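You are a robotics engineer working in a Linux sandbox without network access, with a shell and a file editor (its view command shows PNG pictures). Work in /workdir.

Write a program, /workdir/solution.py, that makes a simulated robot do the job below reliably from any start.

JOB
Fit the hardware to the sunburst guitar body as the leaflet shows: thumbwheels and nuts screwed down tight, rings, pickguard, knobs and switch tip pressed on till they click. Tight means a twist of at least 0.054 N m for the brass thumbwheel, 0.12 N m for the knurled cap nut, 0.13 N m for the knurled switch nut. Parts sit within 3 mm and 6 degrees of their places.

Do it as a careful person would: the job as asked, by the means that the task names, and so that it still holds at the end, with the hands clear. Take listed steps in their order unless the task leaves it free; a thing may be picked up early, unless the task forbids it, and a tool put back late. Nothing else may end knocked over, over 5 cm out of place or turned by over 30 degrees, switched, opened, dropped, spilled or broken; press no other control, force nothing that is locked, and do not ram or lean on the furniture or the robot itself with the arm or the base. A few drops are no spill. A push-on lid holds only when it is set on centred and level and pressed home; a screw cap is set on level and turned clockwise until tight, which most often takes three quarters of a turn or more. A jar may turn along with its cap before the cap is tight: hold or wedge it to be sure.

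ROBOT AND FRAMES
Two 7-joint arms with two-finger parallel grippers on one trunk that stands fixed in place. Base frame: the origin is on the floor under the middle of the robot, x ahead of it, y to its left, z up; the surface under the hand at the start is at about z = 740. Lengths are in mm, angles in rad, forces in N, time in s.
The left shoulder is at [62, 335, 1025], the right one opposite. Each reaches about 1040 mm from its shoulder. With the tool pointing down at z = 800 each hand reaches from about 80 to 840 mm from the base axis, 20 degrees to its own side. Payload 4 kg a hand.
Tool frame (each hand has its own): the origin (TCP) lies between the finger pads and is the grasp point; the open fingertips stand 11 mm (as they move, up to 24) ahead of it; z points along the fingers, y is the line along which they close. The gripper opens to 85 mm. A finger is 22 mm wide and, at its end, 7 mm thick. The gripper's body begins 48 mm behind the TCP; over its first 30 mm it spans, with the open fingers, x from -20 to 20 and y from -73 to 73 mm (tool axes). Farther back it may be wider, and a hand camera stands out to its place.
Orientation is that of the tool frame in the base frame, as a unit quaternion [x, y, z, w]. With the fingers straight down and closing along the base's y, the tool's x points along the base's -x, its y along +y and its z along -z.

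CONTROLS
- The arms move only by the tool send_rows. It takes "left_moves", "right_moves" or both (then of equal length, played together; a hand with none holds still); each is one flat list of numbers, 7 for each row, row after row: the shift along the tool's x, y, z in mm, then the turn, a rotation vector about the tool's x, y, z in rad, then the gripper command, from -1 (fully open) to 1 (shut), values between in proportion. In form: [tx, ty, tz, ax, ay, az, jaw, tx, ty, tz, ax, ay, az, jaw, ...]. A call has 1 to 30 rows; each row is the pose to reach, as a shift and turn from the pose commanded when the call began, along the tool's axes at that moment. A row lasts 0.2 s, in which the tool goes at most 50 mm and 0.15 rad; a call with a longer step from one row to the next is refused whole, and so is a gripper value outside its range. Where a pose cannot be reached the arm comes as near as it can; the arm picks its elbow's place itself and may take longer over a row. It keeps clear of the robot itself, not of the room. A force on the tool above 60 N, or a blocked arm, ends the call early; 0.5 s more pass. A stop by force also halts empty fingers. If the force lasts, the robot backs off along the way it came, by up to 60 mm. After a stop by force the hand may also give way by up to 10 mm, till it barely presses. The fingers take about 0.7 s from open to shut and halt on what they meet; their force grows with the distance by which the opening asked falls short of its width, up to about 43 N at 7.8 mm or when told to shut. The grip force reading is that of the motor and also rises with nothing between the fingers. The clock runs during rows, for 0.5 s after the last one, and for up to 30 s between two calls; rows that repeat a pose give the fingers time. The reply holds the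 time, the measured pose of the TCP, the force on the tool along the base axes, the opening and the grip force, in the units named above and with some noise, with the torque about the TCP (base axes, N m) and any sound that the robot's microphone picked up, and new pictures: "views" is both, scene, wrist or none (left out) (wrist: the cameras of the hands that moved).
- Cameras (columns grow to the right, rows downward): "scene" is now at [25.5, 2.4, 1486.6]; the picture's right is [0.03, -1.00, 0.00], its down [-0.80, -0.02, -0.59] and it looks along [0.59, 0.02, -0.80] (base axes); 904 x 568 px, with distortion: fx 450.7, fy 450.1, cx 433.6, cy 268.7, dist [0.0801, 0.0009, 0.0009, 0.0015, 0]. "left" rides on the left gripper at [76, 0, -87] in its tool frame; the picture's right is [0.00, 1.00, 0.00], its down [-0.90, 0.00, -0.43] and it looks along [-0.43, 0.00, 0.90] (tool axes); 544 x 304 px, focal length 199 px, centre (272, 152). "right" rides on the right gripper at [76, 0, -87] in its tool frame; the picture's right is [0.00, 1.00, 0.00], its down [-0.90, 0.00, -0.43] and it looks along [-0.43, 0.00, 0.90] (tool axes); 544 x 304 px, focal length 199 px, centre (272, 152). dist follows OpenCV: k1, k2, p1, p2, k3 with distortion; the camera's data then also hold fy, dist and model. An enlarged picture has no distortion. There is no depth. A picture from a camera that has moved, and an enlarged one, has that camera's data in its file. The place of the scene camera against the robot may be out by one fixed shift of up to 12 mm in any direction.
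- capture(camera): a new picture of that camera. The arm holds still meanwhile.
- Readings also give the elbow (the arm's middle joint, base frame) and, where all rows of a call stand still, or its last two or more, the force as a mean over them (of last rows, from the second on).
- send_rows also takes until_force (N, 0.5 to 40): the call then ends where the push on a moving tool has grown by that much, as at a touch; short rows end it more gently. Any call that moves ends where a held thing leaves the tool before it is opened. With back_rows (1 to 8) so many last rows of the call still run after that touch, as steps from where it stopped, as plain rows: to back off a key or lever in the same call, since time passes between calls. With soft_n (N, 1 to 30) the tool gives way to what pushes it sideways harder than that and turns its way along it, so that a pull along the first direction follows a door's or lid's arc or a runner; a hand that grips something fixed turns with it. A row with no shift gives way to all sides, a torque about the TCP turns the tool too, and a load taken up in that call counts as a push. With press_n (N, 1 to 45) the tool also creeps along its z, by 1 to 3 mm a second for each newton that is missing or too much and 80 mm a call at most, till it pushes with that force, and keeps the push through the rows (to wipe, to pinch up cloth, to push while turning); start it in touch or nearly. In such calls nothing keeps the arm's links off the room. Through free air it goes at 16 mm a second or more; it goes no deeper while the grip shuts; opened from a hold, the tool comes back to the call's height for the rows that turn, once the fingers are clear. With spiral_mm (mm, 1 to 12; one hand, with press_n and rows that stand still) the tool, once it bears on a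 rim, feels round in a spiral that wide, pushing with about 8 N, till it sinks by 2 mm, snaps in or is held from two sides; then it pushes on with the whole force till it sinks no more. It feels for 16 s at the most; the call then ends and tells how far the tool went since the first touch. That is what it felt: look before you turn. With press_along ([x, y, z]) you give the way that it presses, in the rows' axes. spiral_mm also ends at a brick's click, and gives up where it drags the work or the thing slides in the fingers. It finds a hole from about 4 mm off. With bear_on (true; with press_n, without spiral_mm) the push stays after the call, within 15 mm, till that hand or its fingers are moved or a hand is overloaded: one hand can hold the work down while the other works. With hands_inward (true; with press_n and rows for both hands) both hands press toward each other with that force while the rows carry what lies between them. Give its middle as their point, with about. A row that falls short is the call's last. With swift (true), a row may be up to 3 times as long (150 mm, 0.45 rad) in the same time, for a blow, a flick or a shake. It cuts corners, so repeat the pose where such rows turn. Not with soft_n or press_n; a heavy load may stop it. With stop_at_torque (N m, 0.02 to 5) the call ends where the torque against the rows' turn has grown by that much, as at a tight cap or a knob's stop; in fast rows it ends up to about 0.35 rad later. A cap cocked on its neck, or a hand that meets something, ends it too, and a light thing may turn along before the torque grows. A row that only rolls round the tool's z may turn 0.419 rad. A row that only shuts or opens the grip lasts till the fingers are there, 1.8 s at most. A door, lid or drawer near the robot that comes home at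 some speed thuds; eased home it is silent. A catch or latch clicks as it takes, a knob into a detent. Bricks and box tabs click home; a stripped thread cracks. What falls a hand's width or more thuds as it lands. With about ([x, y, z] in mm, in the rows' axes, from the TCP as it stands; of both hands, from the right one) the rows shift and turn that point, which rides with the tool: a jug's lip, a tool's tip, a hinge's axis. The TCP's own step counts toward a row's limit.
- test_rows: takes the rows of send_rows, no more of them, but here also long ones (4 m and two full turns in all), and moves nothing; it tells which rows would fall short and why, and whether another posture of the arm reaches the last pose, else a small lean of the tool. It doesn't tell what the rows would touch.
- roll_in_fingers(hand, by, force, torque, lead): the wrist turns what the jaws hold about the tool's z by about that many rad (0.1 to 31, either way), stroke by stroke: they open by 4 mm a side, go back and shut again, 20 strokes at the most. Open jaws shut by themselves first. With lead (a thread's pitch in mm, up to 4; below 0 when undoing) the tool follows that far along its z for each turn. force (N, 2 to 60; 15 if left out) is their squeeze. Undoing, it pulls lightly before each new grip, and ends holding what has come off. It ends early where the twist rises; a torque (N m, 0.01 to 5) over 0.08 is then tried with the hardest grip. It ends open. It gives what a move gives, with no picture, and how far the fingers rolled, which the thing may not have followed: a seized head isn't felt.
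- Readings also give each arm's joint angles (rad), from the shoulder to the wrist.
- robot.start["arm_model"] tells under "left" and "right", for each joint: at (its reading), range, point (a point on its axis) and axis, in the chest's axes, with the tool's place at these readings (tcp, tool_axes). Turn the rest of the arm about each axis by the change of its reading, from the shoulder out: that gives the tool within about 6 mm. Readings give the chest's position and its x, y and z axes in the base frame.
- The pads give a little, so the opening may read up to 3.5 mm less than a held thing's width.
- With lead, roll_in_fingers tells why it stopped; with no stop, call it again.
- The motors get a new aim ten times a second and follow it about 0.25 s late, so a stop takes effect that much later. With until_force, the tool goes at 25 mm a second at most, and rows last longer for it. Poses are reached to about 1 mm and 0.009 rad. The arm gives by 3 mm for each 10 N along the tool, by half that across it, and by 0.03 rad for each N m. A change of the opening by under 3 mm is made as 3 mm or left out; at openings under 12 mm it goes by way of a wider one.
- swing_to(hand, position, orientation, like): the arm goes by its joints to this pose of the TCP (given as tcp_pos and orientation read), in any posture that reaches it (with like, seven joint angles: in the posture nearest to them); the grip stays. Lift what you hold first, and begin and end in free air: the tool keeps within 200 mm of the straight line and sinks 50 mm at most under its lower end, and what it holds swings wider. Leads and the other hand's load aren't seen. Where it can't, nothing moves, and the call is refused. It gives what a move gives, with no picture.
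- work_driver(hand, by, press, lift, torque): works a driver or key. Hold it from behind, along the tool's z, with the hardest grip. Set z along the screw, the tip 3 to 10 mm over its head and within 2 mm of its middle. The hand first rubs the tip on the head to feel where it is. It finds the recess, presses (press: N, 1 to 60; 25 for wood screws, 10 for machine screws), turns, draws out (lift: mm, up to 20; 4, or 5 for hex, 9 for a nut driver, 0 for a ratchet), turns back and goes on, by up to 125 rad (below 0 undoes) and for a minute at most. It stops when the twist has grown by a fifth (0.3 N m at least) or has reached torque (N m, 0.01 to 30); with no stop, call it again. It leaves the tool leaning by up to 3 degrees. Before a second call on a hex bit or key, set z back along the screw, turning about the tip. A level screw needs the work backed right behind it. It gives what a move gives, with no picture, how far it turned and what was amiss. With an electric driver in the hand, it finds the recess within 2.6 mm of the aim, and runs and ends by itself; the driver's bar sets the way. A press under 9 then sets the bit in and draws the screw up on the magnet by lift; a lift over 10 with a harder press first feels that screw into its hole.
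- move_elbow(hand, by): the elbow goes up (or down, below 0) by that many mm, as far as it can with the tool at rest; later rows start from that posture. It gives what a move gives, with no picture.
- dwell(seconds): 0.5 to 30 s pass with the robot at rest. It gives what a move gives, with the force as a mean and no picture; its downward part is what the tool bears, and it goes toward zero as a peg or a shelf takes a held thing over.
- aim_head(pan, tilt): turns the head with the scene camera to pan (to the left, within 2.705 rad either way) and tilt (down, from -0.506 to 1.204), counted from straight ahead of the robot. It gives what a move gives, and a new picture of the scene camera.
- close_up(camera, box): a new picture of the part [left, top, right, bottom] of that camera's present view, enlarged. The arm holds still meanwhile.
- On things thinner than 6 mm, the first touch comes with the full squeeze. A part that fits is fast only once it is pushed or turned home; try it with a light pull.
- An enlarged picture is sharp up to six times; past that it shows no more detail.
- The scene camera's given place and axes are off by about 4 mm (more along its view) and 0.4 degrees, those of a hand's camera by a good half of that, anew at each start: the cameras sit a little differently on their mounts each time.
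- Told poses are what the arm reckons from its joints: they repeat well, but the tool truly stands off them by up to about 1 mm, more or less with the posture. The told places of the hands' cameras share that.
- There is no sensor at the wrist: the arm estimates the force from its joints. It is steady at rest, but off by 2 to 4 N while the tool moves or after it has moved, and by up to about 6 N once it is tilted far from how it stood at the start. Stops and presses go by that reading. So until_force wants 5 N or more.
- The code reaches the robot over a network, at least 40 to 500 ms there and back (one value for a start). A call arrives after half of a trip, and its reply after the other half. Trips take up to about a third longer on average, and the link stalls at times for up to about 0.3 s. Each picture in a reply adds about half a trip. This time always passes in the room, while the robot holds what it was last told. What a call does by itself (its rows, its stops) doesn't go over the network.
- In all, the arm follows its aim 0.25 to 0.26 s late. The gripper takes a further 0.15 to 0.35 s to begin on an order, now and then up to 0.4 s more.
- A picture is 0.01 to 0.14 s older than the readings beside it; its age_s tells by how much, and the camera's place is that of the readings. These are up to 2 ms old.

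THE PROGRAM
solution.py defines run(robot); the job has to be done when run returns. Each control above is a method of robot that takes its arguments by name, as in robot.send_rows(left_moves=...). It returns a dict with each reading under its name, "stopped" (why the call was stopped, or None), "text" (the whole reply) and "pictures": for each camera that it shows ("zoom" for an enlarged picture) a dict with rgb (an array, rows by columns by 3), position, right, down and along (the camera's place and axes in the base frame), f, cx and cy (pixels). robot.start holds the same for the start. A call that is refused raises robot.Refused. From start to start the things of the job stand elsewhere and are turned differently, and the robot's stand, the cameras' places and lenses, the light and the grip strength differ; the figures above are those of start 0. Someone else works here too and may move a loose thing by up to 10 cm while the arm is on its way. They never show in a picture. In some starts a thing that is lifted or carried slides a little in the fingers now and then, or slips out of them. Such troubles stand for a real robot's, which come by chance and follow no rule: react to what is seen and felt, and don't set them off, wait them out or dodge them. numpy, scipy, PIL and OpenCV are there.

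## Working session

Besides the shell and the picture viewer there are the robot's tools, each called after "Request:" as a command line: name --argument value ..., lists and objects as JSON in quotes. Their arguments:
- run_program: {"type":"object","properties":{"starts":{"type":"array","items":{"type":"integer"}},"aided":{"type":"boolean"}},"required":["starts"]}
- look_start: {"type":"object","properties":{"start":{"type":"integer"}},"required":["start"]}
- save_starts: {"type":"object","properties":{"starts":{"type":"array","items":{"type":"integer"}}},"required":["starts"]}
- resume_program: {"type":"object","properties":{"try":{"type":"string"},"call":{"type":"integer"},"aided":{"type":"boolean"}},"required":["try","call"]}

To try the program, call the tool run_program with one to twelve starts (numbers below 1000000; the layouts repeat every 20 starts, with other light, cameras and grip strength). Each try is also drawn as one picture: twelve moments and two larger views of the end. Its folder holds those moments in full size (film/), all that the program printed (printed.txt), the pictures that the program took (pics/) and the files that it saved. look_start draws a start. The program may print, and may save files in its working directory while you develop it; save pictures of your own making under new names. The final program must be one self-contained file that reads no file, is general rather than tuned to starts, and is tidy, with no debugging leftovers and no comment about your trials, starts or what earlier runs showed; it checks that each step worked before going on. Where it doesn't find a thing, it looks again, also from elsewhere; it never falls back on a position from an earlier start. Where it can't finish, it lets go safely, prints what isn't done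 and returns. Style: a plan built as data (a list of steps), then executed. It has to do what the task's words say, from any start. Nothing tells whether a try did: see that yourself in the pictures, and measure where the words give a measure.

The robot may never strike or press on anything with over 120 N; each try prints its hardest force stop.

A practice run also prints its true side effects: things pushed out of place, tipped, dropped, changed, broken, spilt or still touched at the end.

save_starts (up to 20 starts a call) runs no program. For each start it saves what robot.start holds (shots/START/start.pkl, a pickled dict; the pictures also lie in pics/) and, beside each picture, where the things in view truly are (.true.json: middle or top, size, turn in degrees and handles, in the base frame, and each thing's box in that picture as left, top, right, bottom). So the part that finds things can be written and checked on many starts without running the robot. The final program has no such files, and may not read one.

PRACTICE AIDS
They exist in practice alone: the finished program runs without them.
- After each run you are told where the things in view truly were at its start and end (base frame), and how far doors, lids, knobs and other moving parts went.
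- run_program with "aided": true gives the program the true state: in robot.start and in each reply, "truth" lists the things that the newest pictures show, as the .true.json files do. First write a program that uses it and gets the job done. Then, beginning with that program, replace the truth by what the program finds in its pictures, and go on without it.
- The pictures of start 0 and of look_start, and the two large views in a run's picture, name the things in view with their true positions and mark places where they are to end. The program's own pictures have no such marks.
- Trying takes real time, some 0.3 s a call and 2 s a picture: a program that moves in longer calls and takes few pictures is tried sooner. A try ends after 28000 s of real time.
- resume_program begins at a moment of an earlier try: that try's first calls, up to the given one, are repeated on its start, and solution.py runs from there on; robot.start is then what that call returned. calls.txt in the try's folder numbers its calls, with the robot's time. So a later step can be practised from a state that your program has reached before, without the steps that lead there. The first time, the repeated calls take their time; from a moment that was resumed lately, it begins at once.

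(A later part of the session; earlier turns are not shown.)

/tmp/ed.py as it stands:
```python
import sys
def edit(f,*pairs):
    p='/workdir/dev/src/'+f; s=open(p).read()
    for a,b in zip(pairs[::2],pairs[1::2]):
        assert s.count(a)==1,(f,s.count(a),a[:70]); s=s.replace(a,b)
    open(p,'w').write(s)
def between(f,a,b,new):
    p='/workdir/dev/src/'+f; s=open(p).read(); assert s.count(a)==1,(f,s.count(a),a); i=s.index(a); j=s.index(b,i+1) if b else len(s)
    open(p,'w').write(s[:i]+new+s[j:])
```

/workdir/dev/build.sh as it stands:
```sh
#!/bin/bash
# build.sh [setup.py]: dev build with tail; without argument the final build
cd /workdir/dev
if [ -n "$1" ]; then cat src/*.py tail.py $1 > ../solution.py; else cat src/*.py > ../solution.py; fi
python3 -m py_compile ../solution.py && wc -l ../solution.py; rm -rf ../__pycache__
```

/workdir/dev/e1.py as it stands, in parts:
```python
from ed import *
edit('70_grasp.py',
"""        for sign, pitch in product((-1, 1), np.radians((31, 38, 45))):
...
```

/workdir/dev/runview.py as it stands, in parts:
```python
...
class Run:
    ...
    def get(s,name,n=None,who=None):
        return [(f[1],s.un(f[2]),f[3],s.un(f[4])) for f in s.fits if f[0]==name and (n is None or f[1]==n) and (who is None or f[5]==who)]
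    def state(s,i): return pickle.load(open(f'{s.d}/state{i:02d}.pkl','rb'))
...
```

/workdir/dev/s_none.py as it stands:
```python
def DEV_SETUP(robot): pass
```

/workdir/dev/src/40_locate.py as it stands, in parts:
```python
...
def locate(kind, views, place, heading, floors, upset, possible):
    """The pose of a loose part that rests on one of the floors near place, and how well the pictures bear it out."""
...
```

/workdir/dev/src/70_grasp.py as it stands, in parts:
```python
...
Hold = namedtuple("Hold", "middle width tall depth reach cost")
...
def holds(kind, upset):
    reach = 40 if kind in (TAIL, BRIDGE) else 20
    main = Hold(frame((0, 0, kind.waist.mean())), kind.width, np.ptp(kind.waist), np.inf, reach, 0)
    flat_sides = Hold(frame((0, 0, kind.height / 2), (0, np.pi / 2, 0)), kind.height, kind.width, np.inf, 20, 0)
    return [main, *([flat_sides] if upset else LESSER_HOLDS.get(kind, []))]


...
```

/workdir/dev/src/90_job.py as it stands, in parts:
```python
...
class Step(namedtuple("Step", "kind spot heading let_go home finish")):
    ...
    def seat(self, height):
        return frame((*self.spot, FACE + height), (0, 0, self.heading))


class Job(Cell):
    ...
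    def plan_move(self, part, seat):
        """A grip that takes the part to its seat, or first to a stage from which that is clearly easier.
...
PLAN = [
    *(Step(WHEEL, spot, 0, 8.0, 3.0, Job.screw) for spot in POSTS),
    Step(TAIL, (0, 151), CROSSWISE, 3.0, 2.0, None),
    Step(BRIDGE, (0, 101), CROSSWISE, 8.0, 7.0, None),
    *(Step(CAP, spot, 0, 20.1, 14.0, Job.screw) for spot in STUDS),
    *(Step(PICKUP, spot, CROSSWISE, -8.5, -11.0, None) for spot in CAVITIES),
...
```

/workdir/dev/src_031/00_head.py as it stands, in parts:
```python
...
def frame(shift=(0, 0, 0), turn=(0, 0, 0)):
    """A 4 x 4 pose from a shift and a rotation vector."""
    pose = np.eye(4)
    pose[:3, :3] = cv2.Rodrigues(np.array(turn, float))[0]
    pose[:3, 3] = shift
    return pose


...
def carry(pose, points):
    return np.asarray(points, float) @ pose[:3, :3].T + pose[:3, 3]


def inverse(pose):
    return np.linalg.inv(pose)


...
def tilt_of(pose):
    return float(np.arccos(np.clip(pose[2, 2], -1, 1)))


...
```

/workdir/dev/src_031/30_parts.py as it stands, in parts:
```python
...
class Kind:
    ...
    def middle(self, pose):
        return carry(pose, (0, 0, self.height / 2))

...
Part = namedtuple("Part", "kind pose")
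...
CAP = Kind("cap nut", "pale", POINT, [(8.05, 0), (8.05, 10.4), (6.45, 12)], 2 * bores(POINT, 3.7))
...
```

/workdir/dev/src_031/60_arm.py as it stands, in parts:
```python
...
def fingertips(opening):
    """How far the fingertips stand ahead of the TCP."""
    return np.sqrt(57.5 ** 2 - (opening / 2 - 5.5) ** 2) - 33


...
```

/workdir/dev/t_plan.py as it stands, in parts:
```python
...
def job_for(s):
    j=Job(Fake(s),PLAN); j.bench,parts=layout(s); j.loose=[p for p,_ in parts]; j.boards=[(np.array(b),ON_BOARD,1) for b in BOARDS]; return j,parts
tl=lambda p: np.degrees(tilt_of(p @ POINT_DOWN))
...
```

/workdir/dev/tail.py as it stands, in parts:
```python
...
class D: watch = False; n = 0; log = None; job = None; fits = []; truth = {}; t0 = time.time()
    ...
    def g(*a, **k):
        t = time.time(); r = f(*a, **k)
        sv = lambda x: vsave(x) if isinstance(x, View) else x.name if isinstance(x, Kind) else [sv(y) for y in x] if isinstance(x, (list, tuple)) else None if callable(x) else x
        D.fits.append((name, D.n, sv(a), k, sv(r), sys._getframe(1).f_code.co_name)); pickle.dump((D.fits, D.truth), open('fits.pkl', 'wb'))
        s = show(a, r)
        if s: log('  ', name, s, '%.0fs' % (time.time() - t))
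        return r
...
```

View /workdir/dev/v.png

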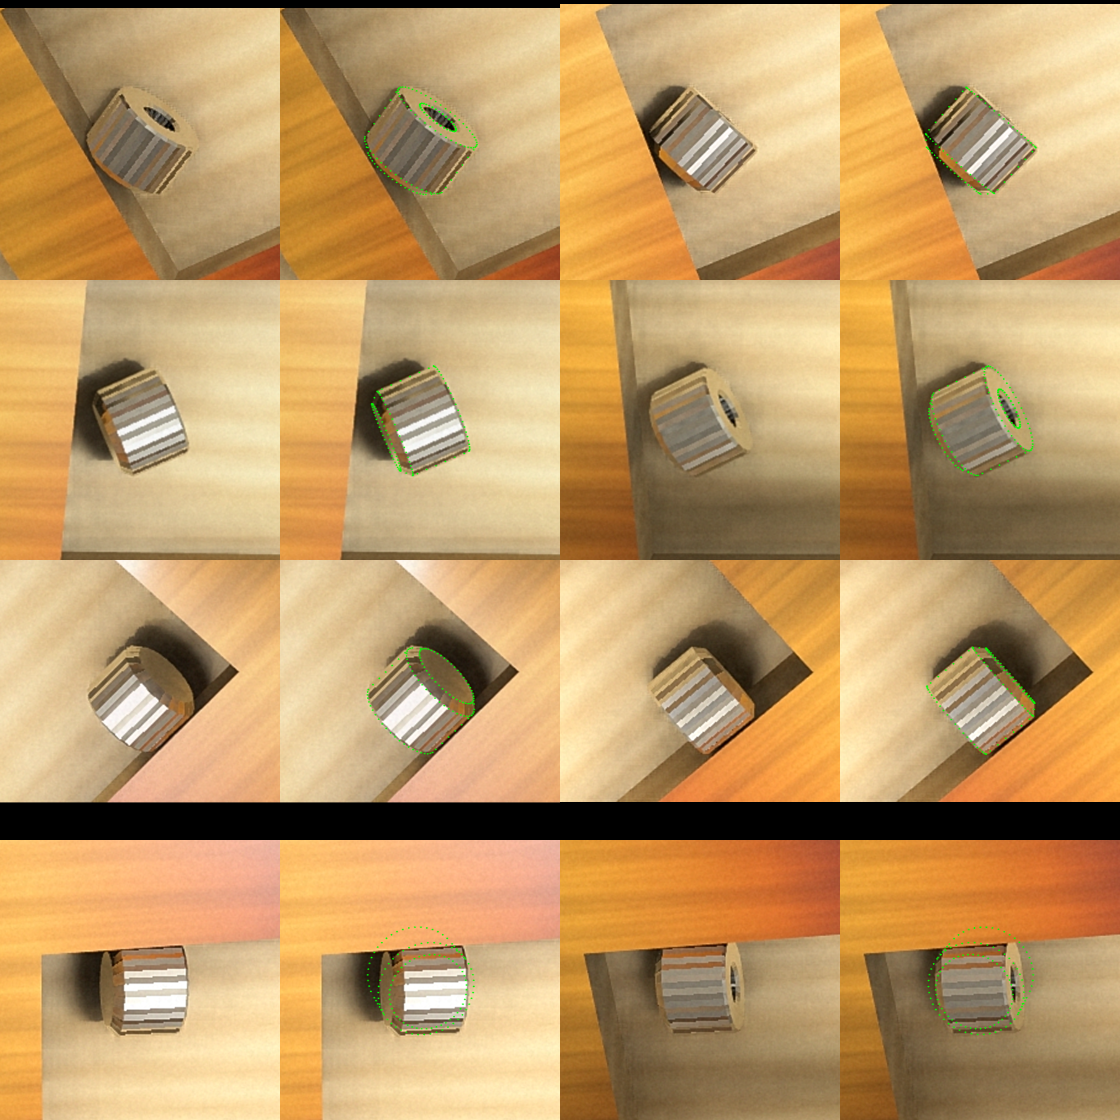

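```bash
cd /workdir/dev; python3 - <<'E'
from ed import *
edit('70_grasp.py','''    flat_sides = Hold(frame((0, 0, kind.height / 2), (0, np.pi / 2, 0)), kind.height, kind.width, np.inf, 20, 0)
''','''    across = kind.width / 2 if kind.round else kind.width
    flat_sides = Hold(frame((0, 0, kind.height / 2), (0, np.pi / 2, 0)), kind.height, across, np.inf, 20, 0)
''')
E
cat > t_c32.py <<'E'
from t_plan import *
from runview import Run
import time
for name,ns,sn in (('032_start2',(100,166,220),0),('031_start29',(245,335,441),4)):
    R=Run(name); st=R.state(sn); j,parts=job_for(int(name.split('start')[1])%20); j.bench=st['bench']; j.body=st['body']; j.loose=[]; j.on_rests=[]
    j.fitted=[Part(s.kind,s.seat(s.home)) for s in PLAN[:sn]]; step=PLAN[4]; k=CAP
    for n in ns:
        f=[f for f in R.fits if f[0]=='locate' and f[1]==n][0]; p=inverse(j.bench)@np.array(f[4][0]); out=''
        if n==245:
            N,a,kk,r=R.get('locate',245)[0]; p=inverse(j.bench)@locate(*a[:6],lambda p:1)[0]
        at=k.middle(p)
        for hop in range(3):
            t0=time.time()
            try: g,d=j.plan_move(Part(k,p),j.body@step.seat(step.let_go))
            except Trouble: out+=' FAIL %.0fs'%(time.time()-t0); break
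            out+=' | %s c%.1f w%.0f pick %.0f tipz %.1f rel %.0f tilt %.0f %s %.0fs'%(g.arm.name[0],g.cost,g.width,tl(g.pick),carry(g.pick,(0,0,fingertips(g.width)))[2],tl(g.goal@g.grasp),np.degrees(tilt_of(g.goal)),'direct' if d is None else 't%.0f'%np.degrees(tilt_of(d)),time.time()-t0)
            if d is None: break
            p=d
        print(name,n,at.round(1),out,flush=True)
E
./r.sh t_c32.py
```

```text
032_start2 100 [ -1.7 -98.4  41.5]  | r c3.4 w16 pick 44 tipz 45.9 rel 45 tilt 0 direct 12s
032_start2 166 [   0.6 -102.1   41.2]  | r c2.6 w16 pick 43 tipz 43.2 rel 45 tilt 0 direct 7s
032_start2 220 [  19.4 -106.3   41.4]  | r c1.1 w12 pick 0 tipz 39.6 rel 0 tilt 90 t90 36s | r c1.8 w16 pick 45 tipz 13.8 rel 45 tilt 0 direct 6s
031_start29 245 [-16.1  51.6  41.6]  | l c1.7 w12 pick 30 tipz 46.8 rel 0 tilt 90 t90 18s | r c1.9 w16 pick 45 tipz 14.8 rel 45 tilt 0 direct 6s
031_start29 335 [-17.2  53.8  41.8]  | r c1.0 w12 pick 0 tipz 40.0 rel 0 tilt 90 t90 16s | r c1.9 w16 pick 45 tipz 14.8 rel 45 tilt 0 direct 6s
031_start29 441 [-17.5  54.   40.7]  | r c1.2 w12 pick 1 tipz 41.0 rel 0 tilt 90 t90 16s | r c1.9 w16 pick 45 tipz 14.8 rel 45 tilt 0 direct 5s
```

```bash
cd /workdir/dev; awk 'length>120' src/*.py; ./build.sh s_none.py; rm -rf src_033; cp -r src src_033; df -h /workdir | tail -1
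```

```text
1748 ../solution.py
/dev/vda        252G  7.9G   74G  10% /
```

Request:
run_program --starts '[29,62,63,64,65,66,68,69,73,74,75,77]'

```text
start 29: the program ran to its end; ended at 1956 s after 801 calls; force stops 0; side effects: none; picture: runs/033_start29/film.png
truly, at the start (base frame, mm): chrome pickup middle [362.0, 421.0, 760.0], turned 144.0 degrees; chrome pickup middle [538.0, 382.0, 760.0], turned 0.0 degrees; saddle bridge middle [634.0, -365.0, 755.0], turned -9.0 degrees; tailpiece bar middle [757.0, -371.0, 746.0], turned -38.0 degrees; switch washer middle [510.0, -325.0, 756.0], turned -90.0 degrees; pickup ring middle [715.0, 251.0, 744.0], turned 33.0 degrees; pickup ring middle [466.0, 356.0, 752.0], turned -170.0 degrees; black pickguard middle [607.0, 339.0, 757.0], turned -92.0 degrees; brass thumbwheel middle [450.0, -370.0, 757.0], turned -90.0 degrees; knurled cap nut middle [341.0, -373.0, 749.0], turned -28.0 degrees; brass thumbwheel middle [450.0, -315.0, 757.0], turned -90.0 degrees; knurled cap nut middle [456.0, -503.0, 746.0], turned -161.0 degrees; gold volume knob middle [369.0, -518.0, 748.0], turned -130.0 degrees; gold volume knob middle [513.0, -434.0, 756.0], turned -75.0 degrees; black tone knob middle [506.0, -489.0, 748.0], turned 9.0 degrees; knurled switch nut middle [510.0, -380.0, 758.0], turned -90.0 degrees
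truly, at the end (base frame, mm): chrome pickup middle [500.0, -3.0, 786.0], turned 91.0 degrees; chrome pickup middle [502.0, -97.0, 786.0], turned -89.0 degrees; saddle bridge middle [499.0, 51.0, 799.0], turned 91.0 degrees; tailpiece bar middle [497.0, 101.0, 793.0], turned -90.0 degrees; switch washer middle [589.0, -163.0, 786.0], turned -68.0 degrees; pickup ring middle [501.0, -97.0, 789.0], turned -89.0 degrees; pickup ring middle [500.0, -3.0, 789.0], turned 91.0 degrees; black pickguard middle [425.0, -97.0, 793.0], turned -89.0 degrees; brass thumbwheel middle [536.0, 52.0, 790.0], turned -29.0 degrees; knurled cap nut middle [457.0, 101.0, 805.0], turned 9.0 degrees; brass thumbwheel middle [462.0, 51.0, 790.0], turned -54.0 degrees; knurled cap nut middle [539.0, 102.0, 805.0], turned -70.0 degrees; gold volume knob middle [385.0, 69.0, 795.0], turned -41.0 degrees; gold volume knob middle [401.0, 14.0, 795.0], turned -26.0 degrees; black tone knob middle [396.0, 126.0, 795.0], turned 84.0 degrees; knurled switch nut middle [588.0, -163.0, 790.0], turned -65.0 degrees

start 62: the program ran to its end; ended at 2063 s after 893 calls; force stops 0; side effects: none; picture: runs/033_start62/film.png
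truly, at the start (base frame, mm): chrome pickup middle [408.0, 346.0, 760.0], turned -84.0 degrees; chrome pickup middle [544.0, 456.0, 757.0], turned -160.0 degrees; saddle bridge middle [782.0, -367.0, 747.0], turned 18.0 degrees; tailpiece bar middle [675.0, -509.0, 746.0], turned -60.0 degrees; switch washer middle [560.0, -325.0, 756.0], turned -90.0 degrees; pickup ring middle [558.0, 328.0, 752.0], turned 36.0 degrees; pickup ring middle [422.0, 448.0, 749.0], turned -179.0 degrees; black pickguard middle [653.0, 336.0, 757.0], turned -86.0 degrees; brass thumbwheel middle [500.0, -370.0, 757.0], turned -90.0 degrees; knurled cap nut middle [699.0, -269.0, 746.0], turned -35.0 degrees; brass thumbwheel middle [500.0, -315.0, 757.0], turned -90.0 degrees; knurled cap nut middle [367.0, -234.0, 746.0], turned 104.0 degrees; gold volume knob middle [681.0, -313.0, 756.0], turned 40.0 degrees; gold volume knob middle [414.0, -352.0, 756.0], turned -179.0 degrees; black tone knob middle [455.0, -528.0, 748.0], turned 124.0 degrees; knurled switch nut middle [560.0, -380.0, 758.0], turned -90.0 degrees
truly, at the end (base frame, mm): chrome pickup middle [549.0, -4.0, 786.0], turned -89.0 degrees; chrome pickup middle [550.0, -97.0, 786.0], turned 91.0 degrees; saddle bridge middle [548.0, 51.0, 799.0], turned -90.0 degrees; tailpiece bar middle [548.0, 101.0, 793.0], turned 91.0 degrees; switch washer middle [637.0, -163.0, 786.0], turned -75.0 degrees; pickup ring middle [550.0, -97.0, 789.0], turned 90.0 degrees; pickup ring middle [548.0, -3.0, 789.0], turned 90.0 degrees; black pickguard middle [474.0, -97.0, 793.0], turned -89.0 degrees; brass thumbwheel middle [585.0, 51.0, 790.0], turned -51.0 degrees; knurled cap nut middle [506.0, 100.0, 805.0], turned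 43.0 degrees; brass thumbwheel middle [511.0, 50.0, 790.0], turned -58.0 degrees; knurled cap nut middle [588.0, 101.0, 805.0], turned 129.0 degrees; gold volume knob middle [434.0, 69.0, 795.0], turned 86.0 degrees; gold volume knob middle [450.0, 13.0, 795.0], turned -146.0 degrees; black tone knob middle [446.0, 125.0, 795.0], turned -157.0 degrees; knurled switch nut middle [637.0, -164.0, 790.0], turned -79.0 degrees
cap nut: the cap nut is no longer where it was
pickup ring: the pickup ring slipped from the fingers
pickup ring: the pickup ring slipped from the fingers

start 63: the program ran to its end; ended at 1755 s after 793 calls; force stops 0; side effects: none; picture: runs/033_start63/film.png
truly, at the start (base frame, mm): chrome pickup middle [399.0, 412.0, 760.0], turned 77.0 degrees; chrome pickup middle [545.0, 500.0, 752.0], turned 84.0 degrees; saddle bridge middle [337.0, -496.0, 747.0], turned 78.0 degrees; tailpiece bar middle [560.0, -433.0, 751.0], turned 36.0 degrees; switch washer middle [460.0, -275.0, 756.0], turned -90.0 degrees; pickup ring middle [711.0, 322.0, 744.0], turned -91.0 degrees; pickup ring middle [677.0, 449.0, 744.0], turned 162.0 degrees; black pickguard middle [576.0, 372.0, 757.0], turned -90.0 degrees; brass thumbwheel middle [400.0, -320.0, 757.0], turned -90.0 degrees; knurled cap nut middle [456.0, -458.0, 746.0], turned 135.0 degrees; brass thumbwheel middle [400.0, -265.0, 757.0], turned -90.0 degrees; knurled cap nut middle [297.0, -440.0, 746.0], turned -117.0 degrees; gold volume knob middle [311.0, -394.0, 756.0], turned 110.0 degrees; gold volume knob middle [396.0, -374.0, 756.0], turned -85.0 degrees; black tone knob middle [653.0, -279.0, 748.0], turned 97.0 degrees; knurled switch nut middle [460.0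, -330.0, 758.0], turned -90.0 degrees
truly, at the end (base frame, mm): chrome pickup middle [452.0, 44.0, 786.0], turned 89.0 degrees; chrome pickup middle [451.0, -49.0, 786.0], turned 90.0 degrees; saddle bridge middle [452.0, 99.0, 799.0], turned -90.0 degrees; tailpiece bar middle [453.0, 149.0, 793.0], turned 89.0 degrees; switch washer middle [536.0, -118.0, 786.0], turned -79.0 degrees; pickup ring middle [451.0, 45.0, 789.0], turned -91.0 degrees; pickup ring middle [450.0, -49.0, 789.0], turned 89.0 degrees; black pickguard middle [374.0, -47.0, 793.0], turned -90.0 degrees; brass thumbwheel middle [415.0, 99.0, 790.0], turned -44.0 degrees; knurled cap nut middle [493.0, 148.0, 805.0], turned 161.0 degrees; brass thumbwheel middle [489.0, 98.0, 790.0], turned -44.0 degrees; knurled cap nut middle [411.0, 149.0, 805.0], turned -33.0 degrees; gold volume knob middle [339.0, 120.0, 795.0], turned -100.0 degrees; gold volume knob middle [353.0, 64.0, 795.0], turned -26.0 degrees; black tone knob middle [351.0, 176.0, 795.0], turned 111.0 degrees; knurled switch nut middle [535.0, -118.0, 790.0], turned -79.0 degrees

start 64: the program ran to its end; ended at 1923 s after 805 calls; force stops 0; side effects: none; picture: runs/033_start64/film.png
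truly, at the start (base frame, mm): chrome pickup middle [785.0, 223.0, 752.0], turned 167.0 degrees; chrome pickup middle [545.0, 410.0, 752.0], turned 86.0 degrees; saddle bridge middle [669.0, -369.0, 755.0], turned 127.0 degrees; tailpiece bar middle [801.0, -374.0, 746.0], turned 132.0 degrees; switch washer middle [560.0, -375.0, 756.0], turned -90.0 degrees; pickup ring middle [581.0, 310.0, 752.0], turned -70.0 degrees; pickup ring middle [457.0, 349.0, 752.0], turned 8.0 degrees; black pickguard middle [676.0, 272.0, 757.0], turned -90.0 degrees; brass thumbwheel middle [500.0, -420.0, 757.0], turned -90.0 degrees; knurled cap nut middle [426.0, -565.0, 746.0], turned 131.0 degrees; brass thumbwheel middle [500.0, -365.0, 757.0], turned -90.0 degrees; knurled cap nut middle [480.0, -317.0, 748.0], turned 2.0 degrees; gold volume knob middle [515.0, -566.0, 748.0], turned 5.0 degrees; gold volume knob middle [684.0, -484.0, 756.0], turned -93.0 degrees; black tone knob middle [400.0, -519.0, 752.0], turned -2.0 degrees; knurled switch nut middle [560.0, -430.0, 758.0], turned -90.0 degrees
truly, at the end (base frame, mm): chrome pickup middle [552.0, -147.0, 786.0], turned 90.0 degrees; chrome pickup middle [551.0, -53.0, 786.0], turned 90.0 degrees; saddle bridge middle [550.0, 1.0, 799.0], turned -89.0 degrees; tailpiece bar middle [549.0, 50.0, 793.0], turned 90.0 degrees; switch washer middle [637.0, -215.0, 786.0], turned -76.0 degrees; pickup ring middle [551.0, -148.0, 789.0], turned -90.0 degrees; pickup ring middle [551.0, -54.0, 789.0], turned -90.0 degrees; black pickguard middle [475.0, -147.0, 793.0], turned -89.0 degrees; brass thumbwheel middle [587.0, 1.0, 790.0], turned -50.0 degrees; knurled cap nut middle [509.0, 50.0, 805.0], turned 178.0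 degrees; brass thumbwheel middle [513.0, 0.0, 790.0], turned -52.0 degrees; knurled cap nut middle [591.0, 51.0, 805.0], turned 99.0 degrees; gold volume knob middle [437.0, 20.0, 795.0], turned 68.0 degrees; gold volume knob middle [453.0, -36.0, 795.0], turned -31.0 degrees; black tone knob middle [449.0, 76.0, 795.0], turned 149.0 degrees; knurled switch nut middle [638.0, -215.0, 790.0], turned -94.0 degrees

start 65: the program ran to its end; ended at 1842 s after 823 calls; force stops 0; side effects: none; picture: runs/033_start65/film.png
truly, at the start (base frame, mm): chrome pickup middle [545.0, 255.0, 760.0], turned 143.0 degrees; chrome pickup middle [546.0, 346.0, 757.0], turned -133.0 degrees; saddle bridge middle [653.0, -626.0, 747.0], turned -84.0 degrees; tailpiece bar middle [724.0, -396.0, 753.0], turned -127.0 degrees; switch washer middle [560.0, -425.0, 756.0], turned -90.0 degrees; pickup ring middle [818.0, 178.0, 744.0], turned 101.0 degrees; pickup ring middle [437.0, 171.0, 752.0], turned -107.0 degrees; black pickguard middle [676.0, 222.0, 757.0], turned -90.0 degrees; brass thumbwheel middle [500.0, -470.0, 757.0], turned -90.0 degrees; knurled cap nut middle [536.0, -635.0, 746.0], turned 31.0 degrees; brass thumbwheel middle [500.0, -415.0, 757.0], turned -90.0 degrees; knurled cap nut middle [771.0, -593.0, 746.0], turned 98.0 degrees; gold volume knob middle [828.0, -471.0, 748.0], turned -171.0 degrees; gold volume knob middle [387.0, -506.0, 751.0], turned 142.0 degrees; black tone knob middle [826.0, -375.0, 748.0], turned -90.0 degrees; knurled switch nut middle [560.0, -480.0, 758.0], turned -90.0 degrees
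truly, at the end (base frame, mm): chrome pickup middle [552.0, -103.0, 786.0], turned 89.0 degrees; chrome pickup middle [552.0, -198.0, 786.0], turned 90.0 degrees; saddle bridge middle [551.0, -50.0, 799.0], turned -90.0 degrees; tailpiece bar middle [552.0, 0.0, 793.0], turned 90.0 degrees; switch washer middle [637.0, -266.0, 786.0], turned -102.0 degrees; pickup ring middle [551.0, -198.0, 789.0], turned 90.0 degrees; pickup ring middle [551.0, -104.0, 789.0], turned -91.0 degrees; black pickguard middle [475.0, -197.0, 793.0], turned -90.0 degrees; brass thumbwheel middle [588.0, -50.0, 790.0], turned -51.0 degrees; knurled cap nut middle [592.0, 0.0, 805.0], turned 82.0 degrees; brass thumbwheel middle [514.0, -50.0, 790.0], turned -52.0 degrees; knurled cap nut middle [510.0, 0.0, 805.0], turned 116.0 degrees; gold volume knob middle [438.0, -29.0, 795.0], turned 67.0 degrees; gold volume knob middle [453.0, -85.0, 795.0], turned -141.0 degrees; black tone knob middle [450.0, 27.0, 795.0], turned 177.0 degrees; knurled switch nut middle [637.0, -266.0, 790.0], turned -80.0 degrees
cap nut: the fingers closed to 0.0 mm, not on the cap nut

start 66: the program ran to its end; ended at 1855 s after 798 calls; force stops 0; side effects: none; picture: runs/033_start66/film.png
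truly, at the start (base frame, mm): chrome pickup middle [410.0, 308.0, 760.0], turned -147.0 degrees; chrome pickup middle [496.0, 167.0, 758.0], turned 92.0 degrees; saddle bridge middle [407.0, -365.0, 755.0], turned -39.0 degrees; tailpiece bar middle [830.0, -366.0, 746.0], turned 154.0 degrees; switch washer middle [560.0, -375.0, 756.0], turned -90.0 degrees; pickup ring middle [439.0, 413.0, 744.0], turned 107.0 degrees; pickup ring middle [560.0, 276.0, 752.0], turned 146.0 degrees; black pickguard middle [676.0, 272.0, 757.0], turned -90.0 degrees; brass thumbwheel middle [500.0, -420.0, 757.0], turned -90.0 degrees; knurled cap nut middle [495.0, -590.0, 746.0], turned -7.0 degrees; brass thumbwheel middle [500.0, -365.0, 757.0], turned -90.0 degrees; knurled cap nut middle [662.0, -422.0, 754.0], turned 55.0 degrees; gold volume knob middle [549.0, -587.0, 748.0], turned 87.0 degrees; gold volume knob middle [391.0, -441.0, 752.0], turned -170.0 degrees; black tone knob middle [652.0, -576.0, 748.0], turned -4.0 degrees; knurled switch nut middle [560.0, -430.0, 758.0], turned -90.0 degrees
truly, at the end (base frame, mm): chrome pickup middle [551.0, -54.0, 786.0], turned 90.0 degrees; chrome pickup middle [552.0, -148.0, 786.0], turned 90.0 degrees; saddle bridge middle [551.0, 0.0, 799.0], turned 90.0 degrees; tailpiece bar middle [550.0, 50.0, 793.0], turned -90.0 degrees; switch washer middle [638.0, -215.0, 786.0], turned -56.0 degrees; pickup ring middle [552.0, -148.0, 789.0], turned -90.0 degrees; pickup ring middle [551.0, -54.0, 789.0], turned 91.0 degrees; black pickguard middle [476.0, -147.0, 793.0], turned -89.0 degrees; brass thumbwheel middle [588.0, 0.0, 790.0], turned -51.0 degrees; knurled cap nut middle [591.0, 51.0, 805.0], turned 54.0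 degrees; brass thumbwheel middle [514.0, 0.0, 790.0], turned -54.0 degrees; knurled cap nut middle [509.0, 50.0, 805.0], turned 76.0 degrees; gold volume knob middle [438.0, 19.0, 795.0], turned -153.0 degrees; gold volume knob middle [453.0, -36.0, 795.0], turned 176.0 degrees; black tone knob middle [449.0, 76.0, 795.0], turned 57.0 degrees; knurled switch nut middle [638.0, -215.0, 790.0], turned -77.0 degrees

start 68: the program ran to its end; ended at 1761 s after 796 calls; force stops 0; side effects: none; picture: runs/033_start68/film.png
truly, at the start (base frame, mm): chrome pickup middle [459.0, 361.0, 760.0], turned 82.0 degrees; chrome pickup middle [437.0, 191.0, 760.0], turned -17.0 degrees; saddle bridge middle [464.0, -575.0, 747.0], turned 51.0 degrees; tailpiece bar middle [612.0, -390.0, 754.0], turned 7.0 degrees; switch washer middle [560.0, -375.0, 756.0], turned -90.0 degrees; pickup ring middle [551.0, 233.0, 752.0], turned 102.0 degrees; pickup ring middle [615.0, 404.0, 744.0], turned 81.0 degrees; black pickguard middle [676.0, 272.0, 757.0], turned -90.0 degrees; brass thumbwheel middle [500.0, -420.0, 757.0], turned -90.0 degrees; knurled cap nut middle [839.0, -388.0, 746.0], turned -20.0 degrees; brass thumbwheel middle [500.0, -365.0, 757.0], turned -90.0 degrees; knurled cap nut middle [671.0, -486.0, 754.0], turned -53.0 degrees; gold volume knob middle [741.0, -562.0, 748.0], turned -110.0 degrees; gold volume knob middle [440.0, -466.0, 756.0], turned 165.0 degrees; black tone knob middle [537.0, -530.0, 748.0], turned 86.0 degrees; knurled switch nut middle [560.0, -430.0, 758.0], turned -90.0 degrees
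truly, at the end (base frame, mm): chrome pickup middle [551.0, -55.0, 786.0], turned 90.0 degrees; chrome pickup middle [552.0, -149.0, 786.0], turned -90.0 degrees; saddle bridge middle [551.0, 0.0, 799.0], turned -90.0 degrees; tailpiece bar middle [551.0, 50.0, 793.0], turned 90.0 degrees; switch washer middle [639.0, -216.0, 786.0], turned -48.0 degrees; pickup ring middle [552.0, -148.0, 789.0], turned 90.0 degrees; pickup ring middle [551.0, -54.0, 790.0], turned 91.0 degrees; black pickguard middle [475.0, -147.0, 793.0], turned -89.0 degrees; brass thumbwheel middle [588.0, 0.0, 790.0], turned -51.0 degrees; knurled cap nut middle [592.0, 50.0, 805.0], turned -60.0 degrees; brass thumbwheel middle [514.0, 0.0, 790.0], turned -52.0 degrees; knurled cap nut middle [510.0, 50.0, 805.0], turned -16.0 degrees; gold volume knob middle [438.0, 19.0, 795.0], turned -36.0 degrees; gold volume knob middle [453.0, -36.0, 795.0], turned -148.0 degrees; black tone knob middle [449.0, 75.0, 795.0], turned 131.0 degrees; knurled switch nut middle [638.0, -215.0, 790.0], turned -78.0 degrees

start 69: the program ran to its end; ended at 2128 s after 838 calls; force stops 0; side effects: none; picture: runs/033_start69/film.png
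truly, at the start (base frame, mm): chrome pickup middle [362.0, 421.0, 760.0], turned 144.0 degrees; chrome pickup middle [538.0, 381.0, 760.0], turned 0.0 degrees; saddle bridge middle [634.0, -365.0, 755.0], turned -9.0 degrees; tailpiece bar middle [757.0, -371.0, 746.0], turned -38.0 degrees; switch washer middle [510.0, -325.0, 756.0], turned -90.0 degrees; pickup ring middle [715.0, 251.0, 744.0], turned 33.0 degrees; pickup ring middle [466.0, 356.0, 752.0], turned -170.0 degrees; black pickguard middle [607.0, 339.0, 757.0], turned -92.0 degrees; brass thumbwheel middle [450.0, -370.0, 757.0], turned -90.0 degrees; knurled cap nut middle [341.0, -373.0, 749.0], turned -28.0 degrees; brass thumbwheel middle [450.0, -315.0, 757.0], turned -90.0 degrees; knurled cap nut middle [456.0, -503.0, 746.0], turned -161.0 degrees; gold volume knob middle [368.0, -518.0, 748.0], turned -130.0 degrees; gold volume knob middle [513.0, -434.0, 756.0], turned -75.0 degrees; black tone knob middle [505.0, -489.0, 748.0], turned 9.0 degrees; knurled switch nut middle [510.0, -380.0, 758.0], turned -90.0 degrees
truly, at the end (base frame, mm): chrome pickup middle [503.0, -2.0, 786.0], turned 90.0 degrees; chrome pickup middle [502.0, -96.0, 786.0], turned -90.0 degrees; saddle bridge middle [503.0, 52.0, 799.0], turned 90.0 degrees; tailpiece bar middle [501.0, 101.0, 793.0], turned -91.0 degrees; switch washer middle [588.0, -165.0, 786.0], turned -63.0 degrees; pickup ring middle [502.0, -97.0, 789.0], turned -91.0 degrees; pickup ring middle [502.0, -3.0, 789.0], turned 90.0 degrees; black pickguard middle [426.0, -96.0, 793.0], turned -90.0 degrees; brass thumbwheel middle [539.0, 51.0, 790.0], turned -53.0 degrees; knurled cap nut middle [461.0, 101.0, 805.0], turned 10.0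 degrees; brass thumbwheel middle [465.0, 51.0, 790.0], turned -36.0 degrees; knurled cap nut middle [543.0, 101.0, 805.0], turned -129.0 degrees; gold volume knob middle [389.0, 71.0, 795.0], turned -97.0 degrees; gold volume knob middle [404.0, 15.0, 795.0], turned -20.0 degrees; black tone knob middle [401.0, 127.0, 795.0], turned 83.0 degrees; knurled switch nut middle [588.0, -165.0, 790.0], turned -65.0 degrees
gold knob: the gold knob slipped from the fingers

start 73: the program ran to its end; ended at 1720 s after 792 calls; force stops 0; side effects: none; picture: runs/033_start73/film.png
truly, at the start (base frame, mm): chrome pickup middle [302.0, 259.0, 760.0], turned 149.0 degrees; chrome pickup middle [482.0, 408.0, 752.0], turned 104.0 degrees; saddle bridge middle [278.0, -333.0, 747.0], turned 178.0 degrees; tailpiece bar middle [585.0, -400.0, 754.0], turned 0.0 degrees; switch washer middle [460.0, -375.0, 756.0], turned -90.0 degrees; pickup ring middle [465.0, 320.0, 752.0], turned -90.0 degrees; pickup ring middle [362.0, 410.0, 744.0], turned 80.0 degrees; black pickguard middle [576.0, 272.0, 757.0], turned -90.0 degrees; brass thumbwheel middle [400.0, -420.0, 757.0], turned -90.0 degrees; knurled cap nut middle [651.0, -360.0, 746.0], turned -58.0 degrees; brass thumbwheel middle [400.0, -365.0, 757.0], turned -90.0 degrees; knurled cap nut middle [267.0, -408.0, 746.0], turned 43.0 degrees; gold volume knob middle [291.0, -509.0, 752.0], turned -73.0 degrees; gold volume knob middle [705.0, -443.0, 748.0], turned 151.0 degrees; black tone knob middle [345.0, -537.0, 748.0], turned 73.0 degrees; knurled switch nut middle [460.0, -430.0, 758.0], turned -90.0 degrees
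truly, at the end (base frame, mm): chrome pickup middle [452.0, -53.0, 786.0], turned -89.0 degrees; chrome pickup middle [454.0, -148.0, 786.0], turned 90.0 degrees; saddle bridge middle [451.0, 0.0, 799.0], turned -90.0 degrees; tailpiece bar middle [451.0, 51.0, 793.0], turned 90.0 degrees; switch washer middle [540.0, -214.0, 786.0], turned -63.0 degrees; pickup ring middle [452.0, -53.0, 789.0], turned -90.0 degrees; pickup ring middle [453.0, -147.0, 789.0], turned 90.0 degrees; black pickguard middle [377.0, -147.0, 793.0], turned -89.0 degrees; brass thumbwheel middle [489.0, 1.0, 790.0], turned -44.0 degrees; knurled cap nut middle [493.0, 51.0, 805.0], turned -59.0 degrees; brass thumbwheel middle [415.0, 0.0, 790.0], turned -42.0 degrees; knurled cap nut middle [411.0, 50.0, 805.0], turned -171.0 degrees; gold volume knob middle [354.0, -36.0, 795.0], turned 121.0 degrees; gold volume knob middle [339.0, 20.0, 795.0], turned 139.0 degrees; black tone knob middle [350.0, 76.0, 795.0], turned 165.0 degrees; knurled switch nut middle [539.0, -215.0, 790.0], turned -81.0 degrees

start 74: the program ran to its end; ended at 2380 s after 910 calls; force stops 0; side effects: none; picture: runs/033_start74/film.png
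truly, at the start (base frame, mm): chrome pickup middle [322.0, 418.0, 752.0], turned -169.0 degrees; chrome pickup middle [366.0, 320.0, 759.0], turned 88.0 degrees; saddle bridge middle [589.0, -298.0, 755.0], turned 12.0 degrees; tailpiece bar middle [697.0, -319.0, 746.0], turned 134.0 degrees; switch washer middle [460.0, -275.0, 756.0], turned -90.0 degrees; pickup ring middle [542.0, 489.0, 752.0], turned -97.0 degrees; pickup ring middle [518.0, 325.0, 752.0], turned -81.0 degrees; black pickguard middle [649.0, 387.0, 757.0], turned -91.0 degrees; brass thumbwheel middle [400.0, -320.0, 757.0], turned -90.0 degrees; knurled cap nut middle [622.0, -220.0, 746.0], turned -148.0 degrees; brass thumbwheel middle [400.0, -265.0, 757.0], turned -90.0 degrees; knurled cap nut middle [554.0, -387.0, 754.0], turned -167.0 degrees; gold volume knob middle [536.0, -442.0, 748.0], turned 23.0 degrees; gold volume knob middle [470.0, -456.0, 748.0], turned 137.0 degrees; black tone knob middle [259.0, -225.0, 748.0], turned -59.0 degrees; knurled switch nut middle [460.0, -330.0, 758.0], turned -90.0 degrees
truly, at the end (base frame, mm): chrome pickup middle [451.0, 46.0, 786.0], turned 90.0 degrees; chrome pickup middle [451.0, -49.0, 786.0], turned 90.0 degrees; saddle bridge middle [450.0, 99.0, 799.0], turned 90.0 degrees; tailpiece bar middle [449.0, 149.0, 793.0], turned 90.0 degrees; switch washer middle [537.0, -116.0, 786.0], turned -117.0 degrees; pickup ring middle [451.0, -49.0, 789.0], turned 89.0 degrees; pickup ring middle [450.0, 45.0, 789.0], turned -90.0 degrees; black pickguard middle [375.0, -48.0, 793.0], turned -89.0 degrees; brass thumbwheel middle [413.0, 99.0, 790.0], turned -43.0 degrees; knurled cap nut middle [491.0, 150.0, 805.0], turned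 -111.0 degrees; brass thumbwheel middle [487.0, 99.0, 790.0], turned -59.0 degrees; knurled cap nut middle [409.0, 149.0, 805.0], turned -123.0 degrees; gold volume knob middle [337.0, 118.0, 795.0], turned 99.0 degrees; gold volume knob middle [352.0, 63.0, 795.0], turned -164.0 degrees; black tone knob middle [348.0, 174.0, 795.0], turned -11.0 degrees; knurled switch nut middle [538.0, -116.0, 790.0], turned -93.0 degrees
pickup ring: the pickup ring slipped from the fingers
switch tip: the switch tip slipped from the fingers
switch tip: the switch tip slipped from the fingers

start 75: the program ran to its end; ended at 1120 s after 393 calls; force stops 0; side effects: none; picture: runs/033_start75/film.png
truly, at the start (base frame, mm): chrome pickup middle [631.0, 213.0, 760.0], turned 180.0 degrees; chrome pickup middle [601.0, 352.0, 756.0], turned -164.0 degrees; saddle bridge middle [832.0, -403.0, 747.0], turned -5.0 degrees; tailpiece bar middle [655.0, -605.0, 746.0], turned -131.0 degrees; switch washer middle [660.0, -425.0, 756.0], turned -90.0 degrees; pickup ring middle [694.0, 365.0, 744.0], turned -103.0 degrees; pickup ring middle [861.0, 166.0, 748.0], turned 37.0 degrees; black pickguard middle [776.0, 222.0, 757.0], turned -90.0 degrees; brass thumbwheel middle [600.0, -470.0, 757.0], turned -90.0 degrees; knurled cap nut middle [758.0, -531.0, 754.0], turned 18.0 degrees; brass thumbwheel middle [600.0, -415.0, 757.0], turned -90.0 degrees; knurled cap nut middle [492.0, -643.0, 746.0], turned -35.0 degrees; gold volume knob middle [564.0, -610.0, 748.0], turned -68.0 degrees; gold volume knob middle [550.0, -566.0, 753.0], turned -179.0 degrees; black tone knob middle [480.0, -407.0, 748.0], turned 79.0 degrees; knurled switch nut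 middle [660.0, -480.0, 758.0], turned -90.0 degrees
truly, at the end (base frame, mm): chrome pickup middle [631.0, 213.0, 760.0], turned 180.0 degrees; chrome pickup middle [601.0, 352.0, 756.0], turned -164.0 degrees; saddle bridge middle [896.0, -462.0, 747.0], turned 2.0 degrees; tailpiece bar middle [653.0, 2.0, 793.0], turned -90.0 degrees; switch washer middle [660.0, -425.0, 756.0], turned -90.0 degrees; pickup ring middle [694.0, 365.0, 744.0], turned -103.0 degrees; pickup ring middle [861.0, 166.0, 748.0], turned 37.0 degrees; black pickguard middle [776.0, 222.0, 757.0], turned -90.0 degrees; brass thumbwheel middle [691.0, -49.0, 790.0], turned -49.0 degrees; knurled cap nut middle [758.0, -531.0, 754.0], turned 18.0 degrees; brass thumbwheel middle [617.0, -49.0, 790.0], turned -60.0 degrees; knurled cap nut middle [492.0, -643.0, 746.0], turned -35.0 degrees; gold volume knob middle [564.0, -610.0, 748.0], turned -68.0 degrees; gold volume knob middle [550.0, -566.0, 753.0], turned -178.0 degrees; black tone knob middle [480.0, -407.0, 748.0], turned 79.0 degrees; knurled switch nut middle [660.0, -480.0, 758.0], turned -90.0 degrees
bridge: the bridge is no longer where it was
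bridge: no way to take hold of the bridge
bridge: no way to take hold of the bridge
bridge: no way to take hold of the bridge
bridge: no way to take hold of the bridge
bridge: no way to take hold of the bridge
bridge: no way to take hold of the bridge
bridge: no way to take hold of the bridge
bridge: no way to take hold of the bridge
bridge: no way to take hold of the bridge
bridge: no way to take hold of the bridge
bridge: no way to take hold of the bridge
bridge: no way to take hold of the bridge
bridge: the fingers closed to 0.0 mm, not on the bridge
bridge: no way to take hold of the bridge
bridge: no way to take hold of the bridge
bridge: no way to take hold of the bridge
bridge: no way to take hold of the bridge
Stopped: the bridge could not be fitted. Not fitted: bridge, cap nut, cap nut, pickup, pickup, pickup ring, pickup ring, pickguard, black knob, gold knob, gold knob, switch washer, switch nut, switch tip.

start 77: the program ran to its end; ended at 2092 s after 815 calls; force stops 0; side effects: none; picture: runs/033_start77/film.png
truly, at the start (base frame, mm): chrome pickup middle [602.0, 300.0, 760.0], turned -16.0 degrees; chrome pickup middle [513.0, 274.0, 760.0], turned 0.0 degrees; saddle bridge middle [689.0, -372.0, 747.0], turned 86.0 degrees; tailpiece bar middle [746.0, -560.0, 754.0], turned 77.0 degrees; switch washer middle [668.0, -430.0, 756.0], turned -91.0 degrees; pickup ring middle [703.0, 340.0, 750.0], turned 14.0 degrees; pickup ring middle [658.0, 124.0, 751.0], turned 87.0 degrees; black pickguard middle [780.0, 224.0, 757.0], turned -89.0 degrees; brass thumbwheel middle [608.0, -474.0, 757.0], turned -91.0 degrees; knurled cap nut middle [826.0, -451.0, 754.0], turned -17.0 degrees; brass thumbwheel middle [609.0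, -419.0, 757.0], turned -91.0 degrees; knurled cap nut middle [734.0, -422.0, 754.0], turned -72.0 degrees; gold volume knob middle [570.0, -536.0, 756.0], turned -14.0 degrees; gold volume knob middle [663.0, -628.0, 748.0], turned -49.0 degrees; black tone knob middle [485.0, -421.0, 748.0], turned -50.0 degrees; knurled switch nut middle [668.0, -485.0, 758.0], turned -91.0 degrees
truly, at the end (base frame, mm): chrome pickup middle [651.0, -104.0, 786.0], turned -90.0 degrees; chrome pickup middle [652.0, -199.0, 786.0], turned -90.0 degrees; saddle bridge middle [651.0, -51.0, 799.0], turned 90.0 degrees; tailpiece bar middle [650.0, 0.0, 793.0], turned 90.0 degrees; switch washer middle [738.0, -266.0, 786.0], turned -73.0 degrees; pickup ring middle [651.0, -104.0, 789.0], turned -90.0 degrees; pickup ring middle [652.0, -198.0, 789.0], turned -90.0 degrees; black pickguard middle [575.0, -198.0, 793.0], turned -90.0 degrees; brass thumbwheel middle [688.0, -50.0, 790.0], turned -66.0 degrees; knurled cap nut middle [691.0, 0.0, 805.0], turned 49.0 degrees; brass thumbwheel middle [614.0, -50.0, 790.0], turned -55.0 degrees; knurled cap nut middle [609.0, 0.0, 805.0], turned -65.0 degrees; gold volume knob middle [553.0, -87.0, 795.0], turned 32.0 degrees; gold volume knob middle [538.0, -31.0, 795.0], turned -3.0 degrees; black tone knob middle [549.0, 25.0, 795.0], turned -50.0 degrees; knurled switch nut middle [738.0, -266.0, 790.0], turned -93.0 degrees
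```

```bash
cd /workdir/dev; sed -n '/STEP bridge/,$p' ../runs/033_start75/log.txt | grep -v follow_body | cut -c1-170 | awk 'NR<16 || /plan|closed|pick/' | head -40; grep calibrate ../runs/033_start75/log.txt | cut -c1-170; echo; sed -n '/STEP pickup ring (0, 46/,/STEP pickup ring (0, -46/p' ../runs/033_start68/log.txt | cut -c1-170; echo; sed -n '/STEP switch tip/,$p' ../runs/033_start74/log.txt | cut -c1-170
```

```text
[166 514s] STEP bridge (0, 101) real 900
[173 526s]    locate bridge [ 832.2 -403.8  739.6] t3 off [ 4. -3. -0.] sup 0.70 2s
[173 526s]    plan direct right cost 2.59 w 13/2 tips [ -0.  -40.    4.8] pitch 0 pick tilt 15 9s
[176 543s]    pick shift [-4.05  0.09 -0.04] turn [-0.   0.  -0.1] sup 0.11
[176 543s] !! TROUBLE the bridge is no longer where it was
[190 571s]    locate bridge [ 813.  -397.4  740. ] t0 off [-19.   6.  -1.] sup 0.14 2s
[194 580s]    locate bridge [ 812.9 -405.1  757.7] t161 off [-17.  -0.   4.] sup 0.18 14s
[197 599s]    spot_parts bridg[ 236 -309] 2s
[201 609s]    locate bridge [ 893.4 -462.6  739.8] t4 off [ 4. -3. -0.] sup 0.63 1s
[201 609s] !! TROUBLE no way to take hold of the bridge
[212 641s]    locate bridge [ 892.8 -462.8  739.7] t0 off [-0. -0. -1.] sup 0.60 1s
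[212 641s] !! TROUBLE no way to take hold of the bridge
[223 670s]    locate bridge [ 893.2 -462.9  740.2] t4 off [-0. -0.  0.] sup 0.66 1s
[223 670s] !! TROUBLE no way to take hold of the bridge
[234 703s]    locate bridge [ 892.7 -463.1  739.8] t0 off [ 0. -0. -1.] sup 0.60 1s
[337 975s]    plan direct right cost 1.88 w 5/4 tips [ 0.  -0.   9.2] pitch 0 pick tilt 24 3s
[340 986s]    pick shift [-0.24  0.35 -0.13] turn [ 0.1  0.1 -0.1] sup 0.67
[343 994s] !! TROUBLE the fingers closed to 0.0 mm, not on the bridge
[11 32s]    calibrate mount [-1.3  -0.02 -2.47] [-4.  1.  4.] body [ 652.64 -150.15  740.  ] -0.1 sup 0.73 1s
[20 58s]    calibrate mount [ 1.43 -2.52 -6.21] [-4.  1. -4.] body [ 653.14 -150.41  740.  ] 1.0 sup 0.65 2s

[390 997s] STEP pickup ring (0, 46.9) real 1734
[397 1006s]    locate pickup ring [615.1 403.8 739.7] t0 off [-1.  1. -0.] sup 0.70 1s
[397 1006s]    plan direct left cost 1.16 w 47/2 tips [  0.  -10.    3.2] pitch 0 pick tilt 0 2s
[400 1014s]    pick shift [-0.19  0.3  -0.2 ] turn [-0.2 -0.  -0. ] sup 0.82
[409 1030s]    sight_seat shift [0.1  0.2  0.44] turn [-0.   0.  -0.2] sup 0.63
[410 1030s]    refit_held d [-0.    0.21  0.  ] turn [-0.   0.  -0.3] sup 0.81 0s
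[415 1040s]     l until7 [541.7 -54.3 812.1] F [-0.6, -2.1, -1.8] w 46.80 el 1264 
[422 1048s]    inspect shift [-0.3  -0.44  0.62] turn [ 0.1 -0.2 -1.4] sup 0.77
[428 1063s]     l until30 [554.6 -55.1 807.5] F [-3.5, 2.5, 26.3] w 74.00 el 1262 ['heard: snap']
[429 1065s]     l  [551.3 -54.5 832.6] F [-0.3, -1.8, -1.7] w 76.00 el 1275 ['heard: pop']
[434 1070s]    inspect shift [ 0.17 -0.54  0.9 ] turn [-0.   0.   0.4] sup 0.65
[434 1070s] STEP pickup ring (0, -46.9) real 1851

[787 2057s] STEP switch tip (85.8, -115) real 3164
[797 2076s]    locate switch tip [ 500.7 -290.4  752.1] t80 off [ 4. -2. -3.] sup 0.39 2s
[801 2085s]    locate switch tip [ 501.2 -290.5  752.4] t87 off [ 2. -1. -4.] sup 0.44 5s
[801 2085s]    plan direct right cost 2.00 w 12/4 tips [-0.  -5.4  4.8] pitch 35 pick tilt 52 7s
[804 2105s]    pick shift [-0.27 -2.35  0.42] turn [-0.1  0.   0. ] sup 0.55
[811 2126s]     r  [ 482.3 -188.1  844.5] F [-0.4, 0.7, -1.3] w 0.00 el 1403 ['right hand OOR: row 8 (row 8: joint 5, 7 at its end (1 is at the shoulder); short by 5.0 mm
[811 2126s] !! TROUBLE the switch tip slipped from the fingers
[824 2155s]    follow_body shift [-1.21 -0.72  0.24] turn [ 0.  -0.  -0.4] sup 0.74
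[827 2160s]    spot_parts tip[  11 -247] 1s
[832 2172s]    locate switch tip [ 460.2 -244.6  752.5] t86 off [ 4. -2. -3.] sup 0.53 2s
[836 2181s]    locate switch tip [ 460.1 -244.8  752.4] t86 off [ 2. -1. -3.] sup 0.42 6s
[836 2181s]    plan RELAY [-111.5 -243.3   17. ] t90 left cost 0.70 w 17/4 tips [ 0.7 -5.   8.4] pitch 90 pick tilt 15 10s
[840 2208s]    pick shift [-0.82  0.1   0.23] turn [-0. -0. -0.] sup 0.56
[846 2224s]     l  [ 408.7 -241.4  824.3] F [-0.3, 0.5, 1.3] w 0.00 el 1252 ['stop 12 : the held thing left the tool; the commanded pose i']
[846 2224s] !! TROUBLE the switch tip slipped from the fingers
[853 2241s]    follow_body shift [ 0.36  0.14 -0.12] turn [-0.  -0.  -0.3] sup 0.71
[856 2246s]    spot_parts tip[ -82 -249] 1s
[860 2255s]    locate switch tip [ 366.7 -255.8  752.5] t86 off [ 1. -1. -3.] sup 0.65 2s
[864 2264s]    locate switch tip [ 366.9 -256.   752.5] t86 off [ 1. -1. -3.] sup 0.51 6s
[864 2264s]    plan direct left cost 2.73 w 12/4 tips [0.  4.9 4.4] pitch 45 pick tilt 41 7s
[869 2289s]    pick shift [-0.14 -0.01  0.29] turn [ 0.1 -0.   0. ] sup 0.63
[879 2313s]    sight_seat shift [ 0.61 -0.31  0.31] turn [-0.  0. -0.] sup 0.50
[880 2313s]    refit_held d [-0.09  1.92  0.  ] turn [-0.  -0.1 -0. ] sup 0.55 0s
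[885 2324s]     l until7 [537.5 -96.6 833.3] F [-0.8, -1.4, 1.5] w 10.80 el 1295 ['stop 8 : the force on the tool changed by as much as was ask']
[886 2329s]     l press9 [537.1 -92.9 827.9] F [-0.8, -1.9, -0.1] w 10.80 el 1290 ['the left : [-0.4, 4.1, -5.4]', 'stop 8 : it sank and bears again, or is held from two 
[893 2342s]    inspect shift [-0.35  0.18  6.17] turn [-0.6  0.3  0. ] sup 0.69
[899 2358s]     l until30 [ 537.9 -117.4  840.7] F [-3.3, 3.2, 18.2] w 0.00 el 1247 ['heard: snap']
[905 2367s]    inspect shift [-0.05 -0.01 -0.19] turn [-0.1  0.2  0. ] sup 0.57
[910 2380s] END left 0 real 3636
```

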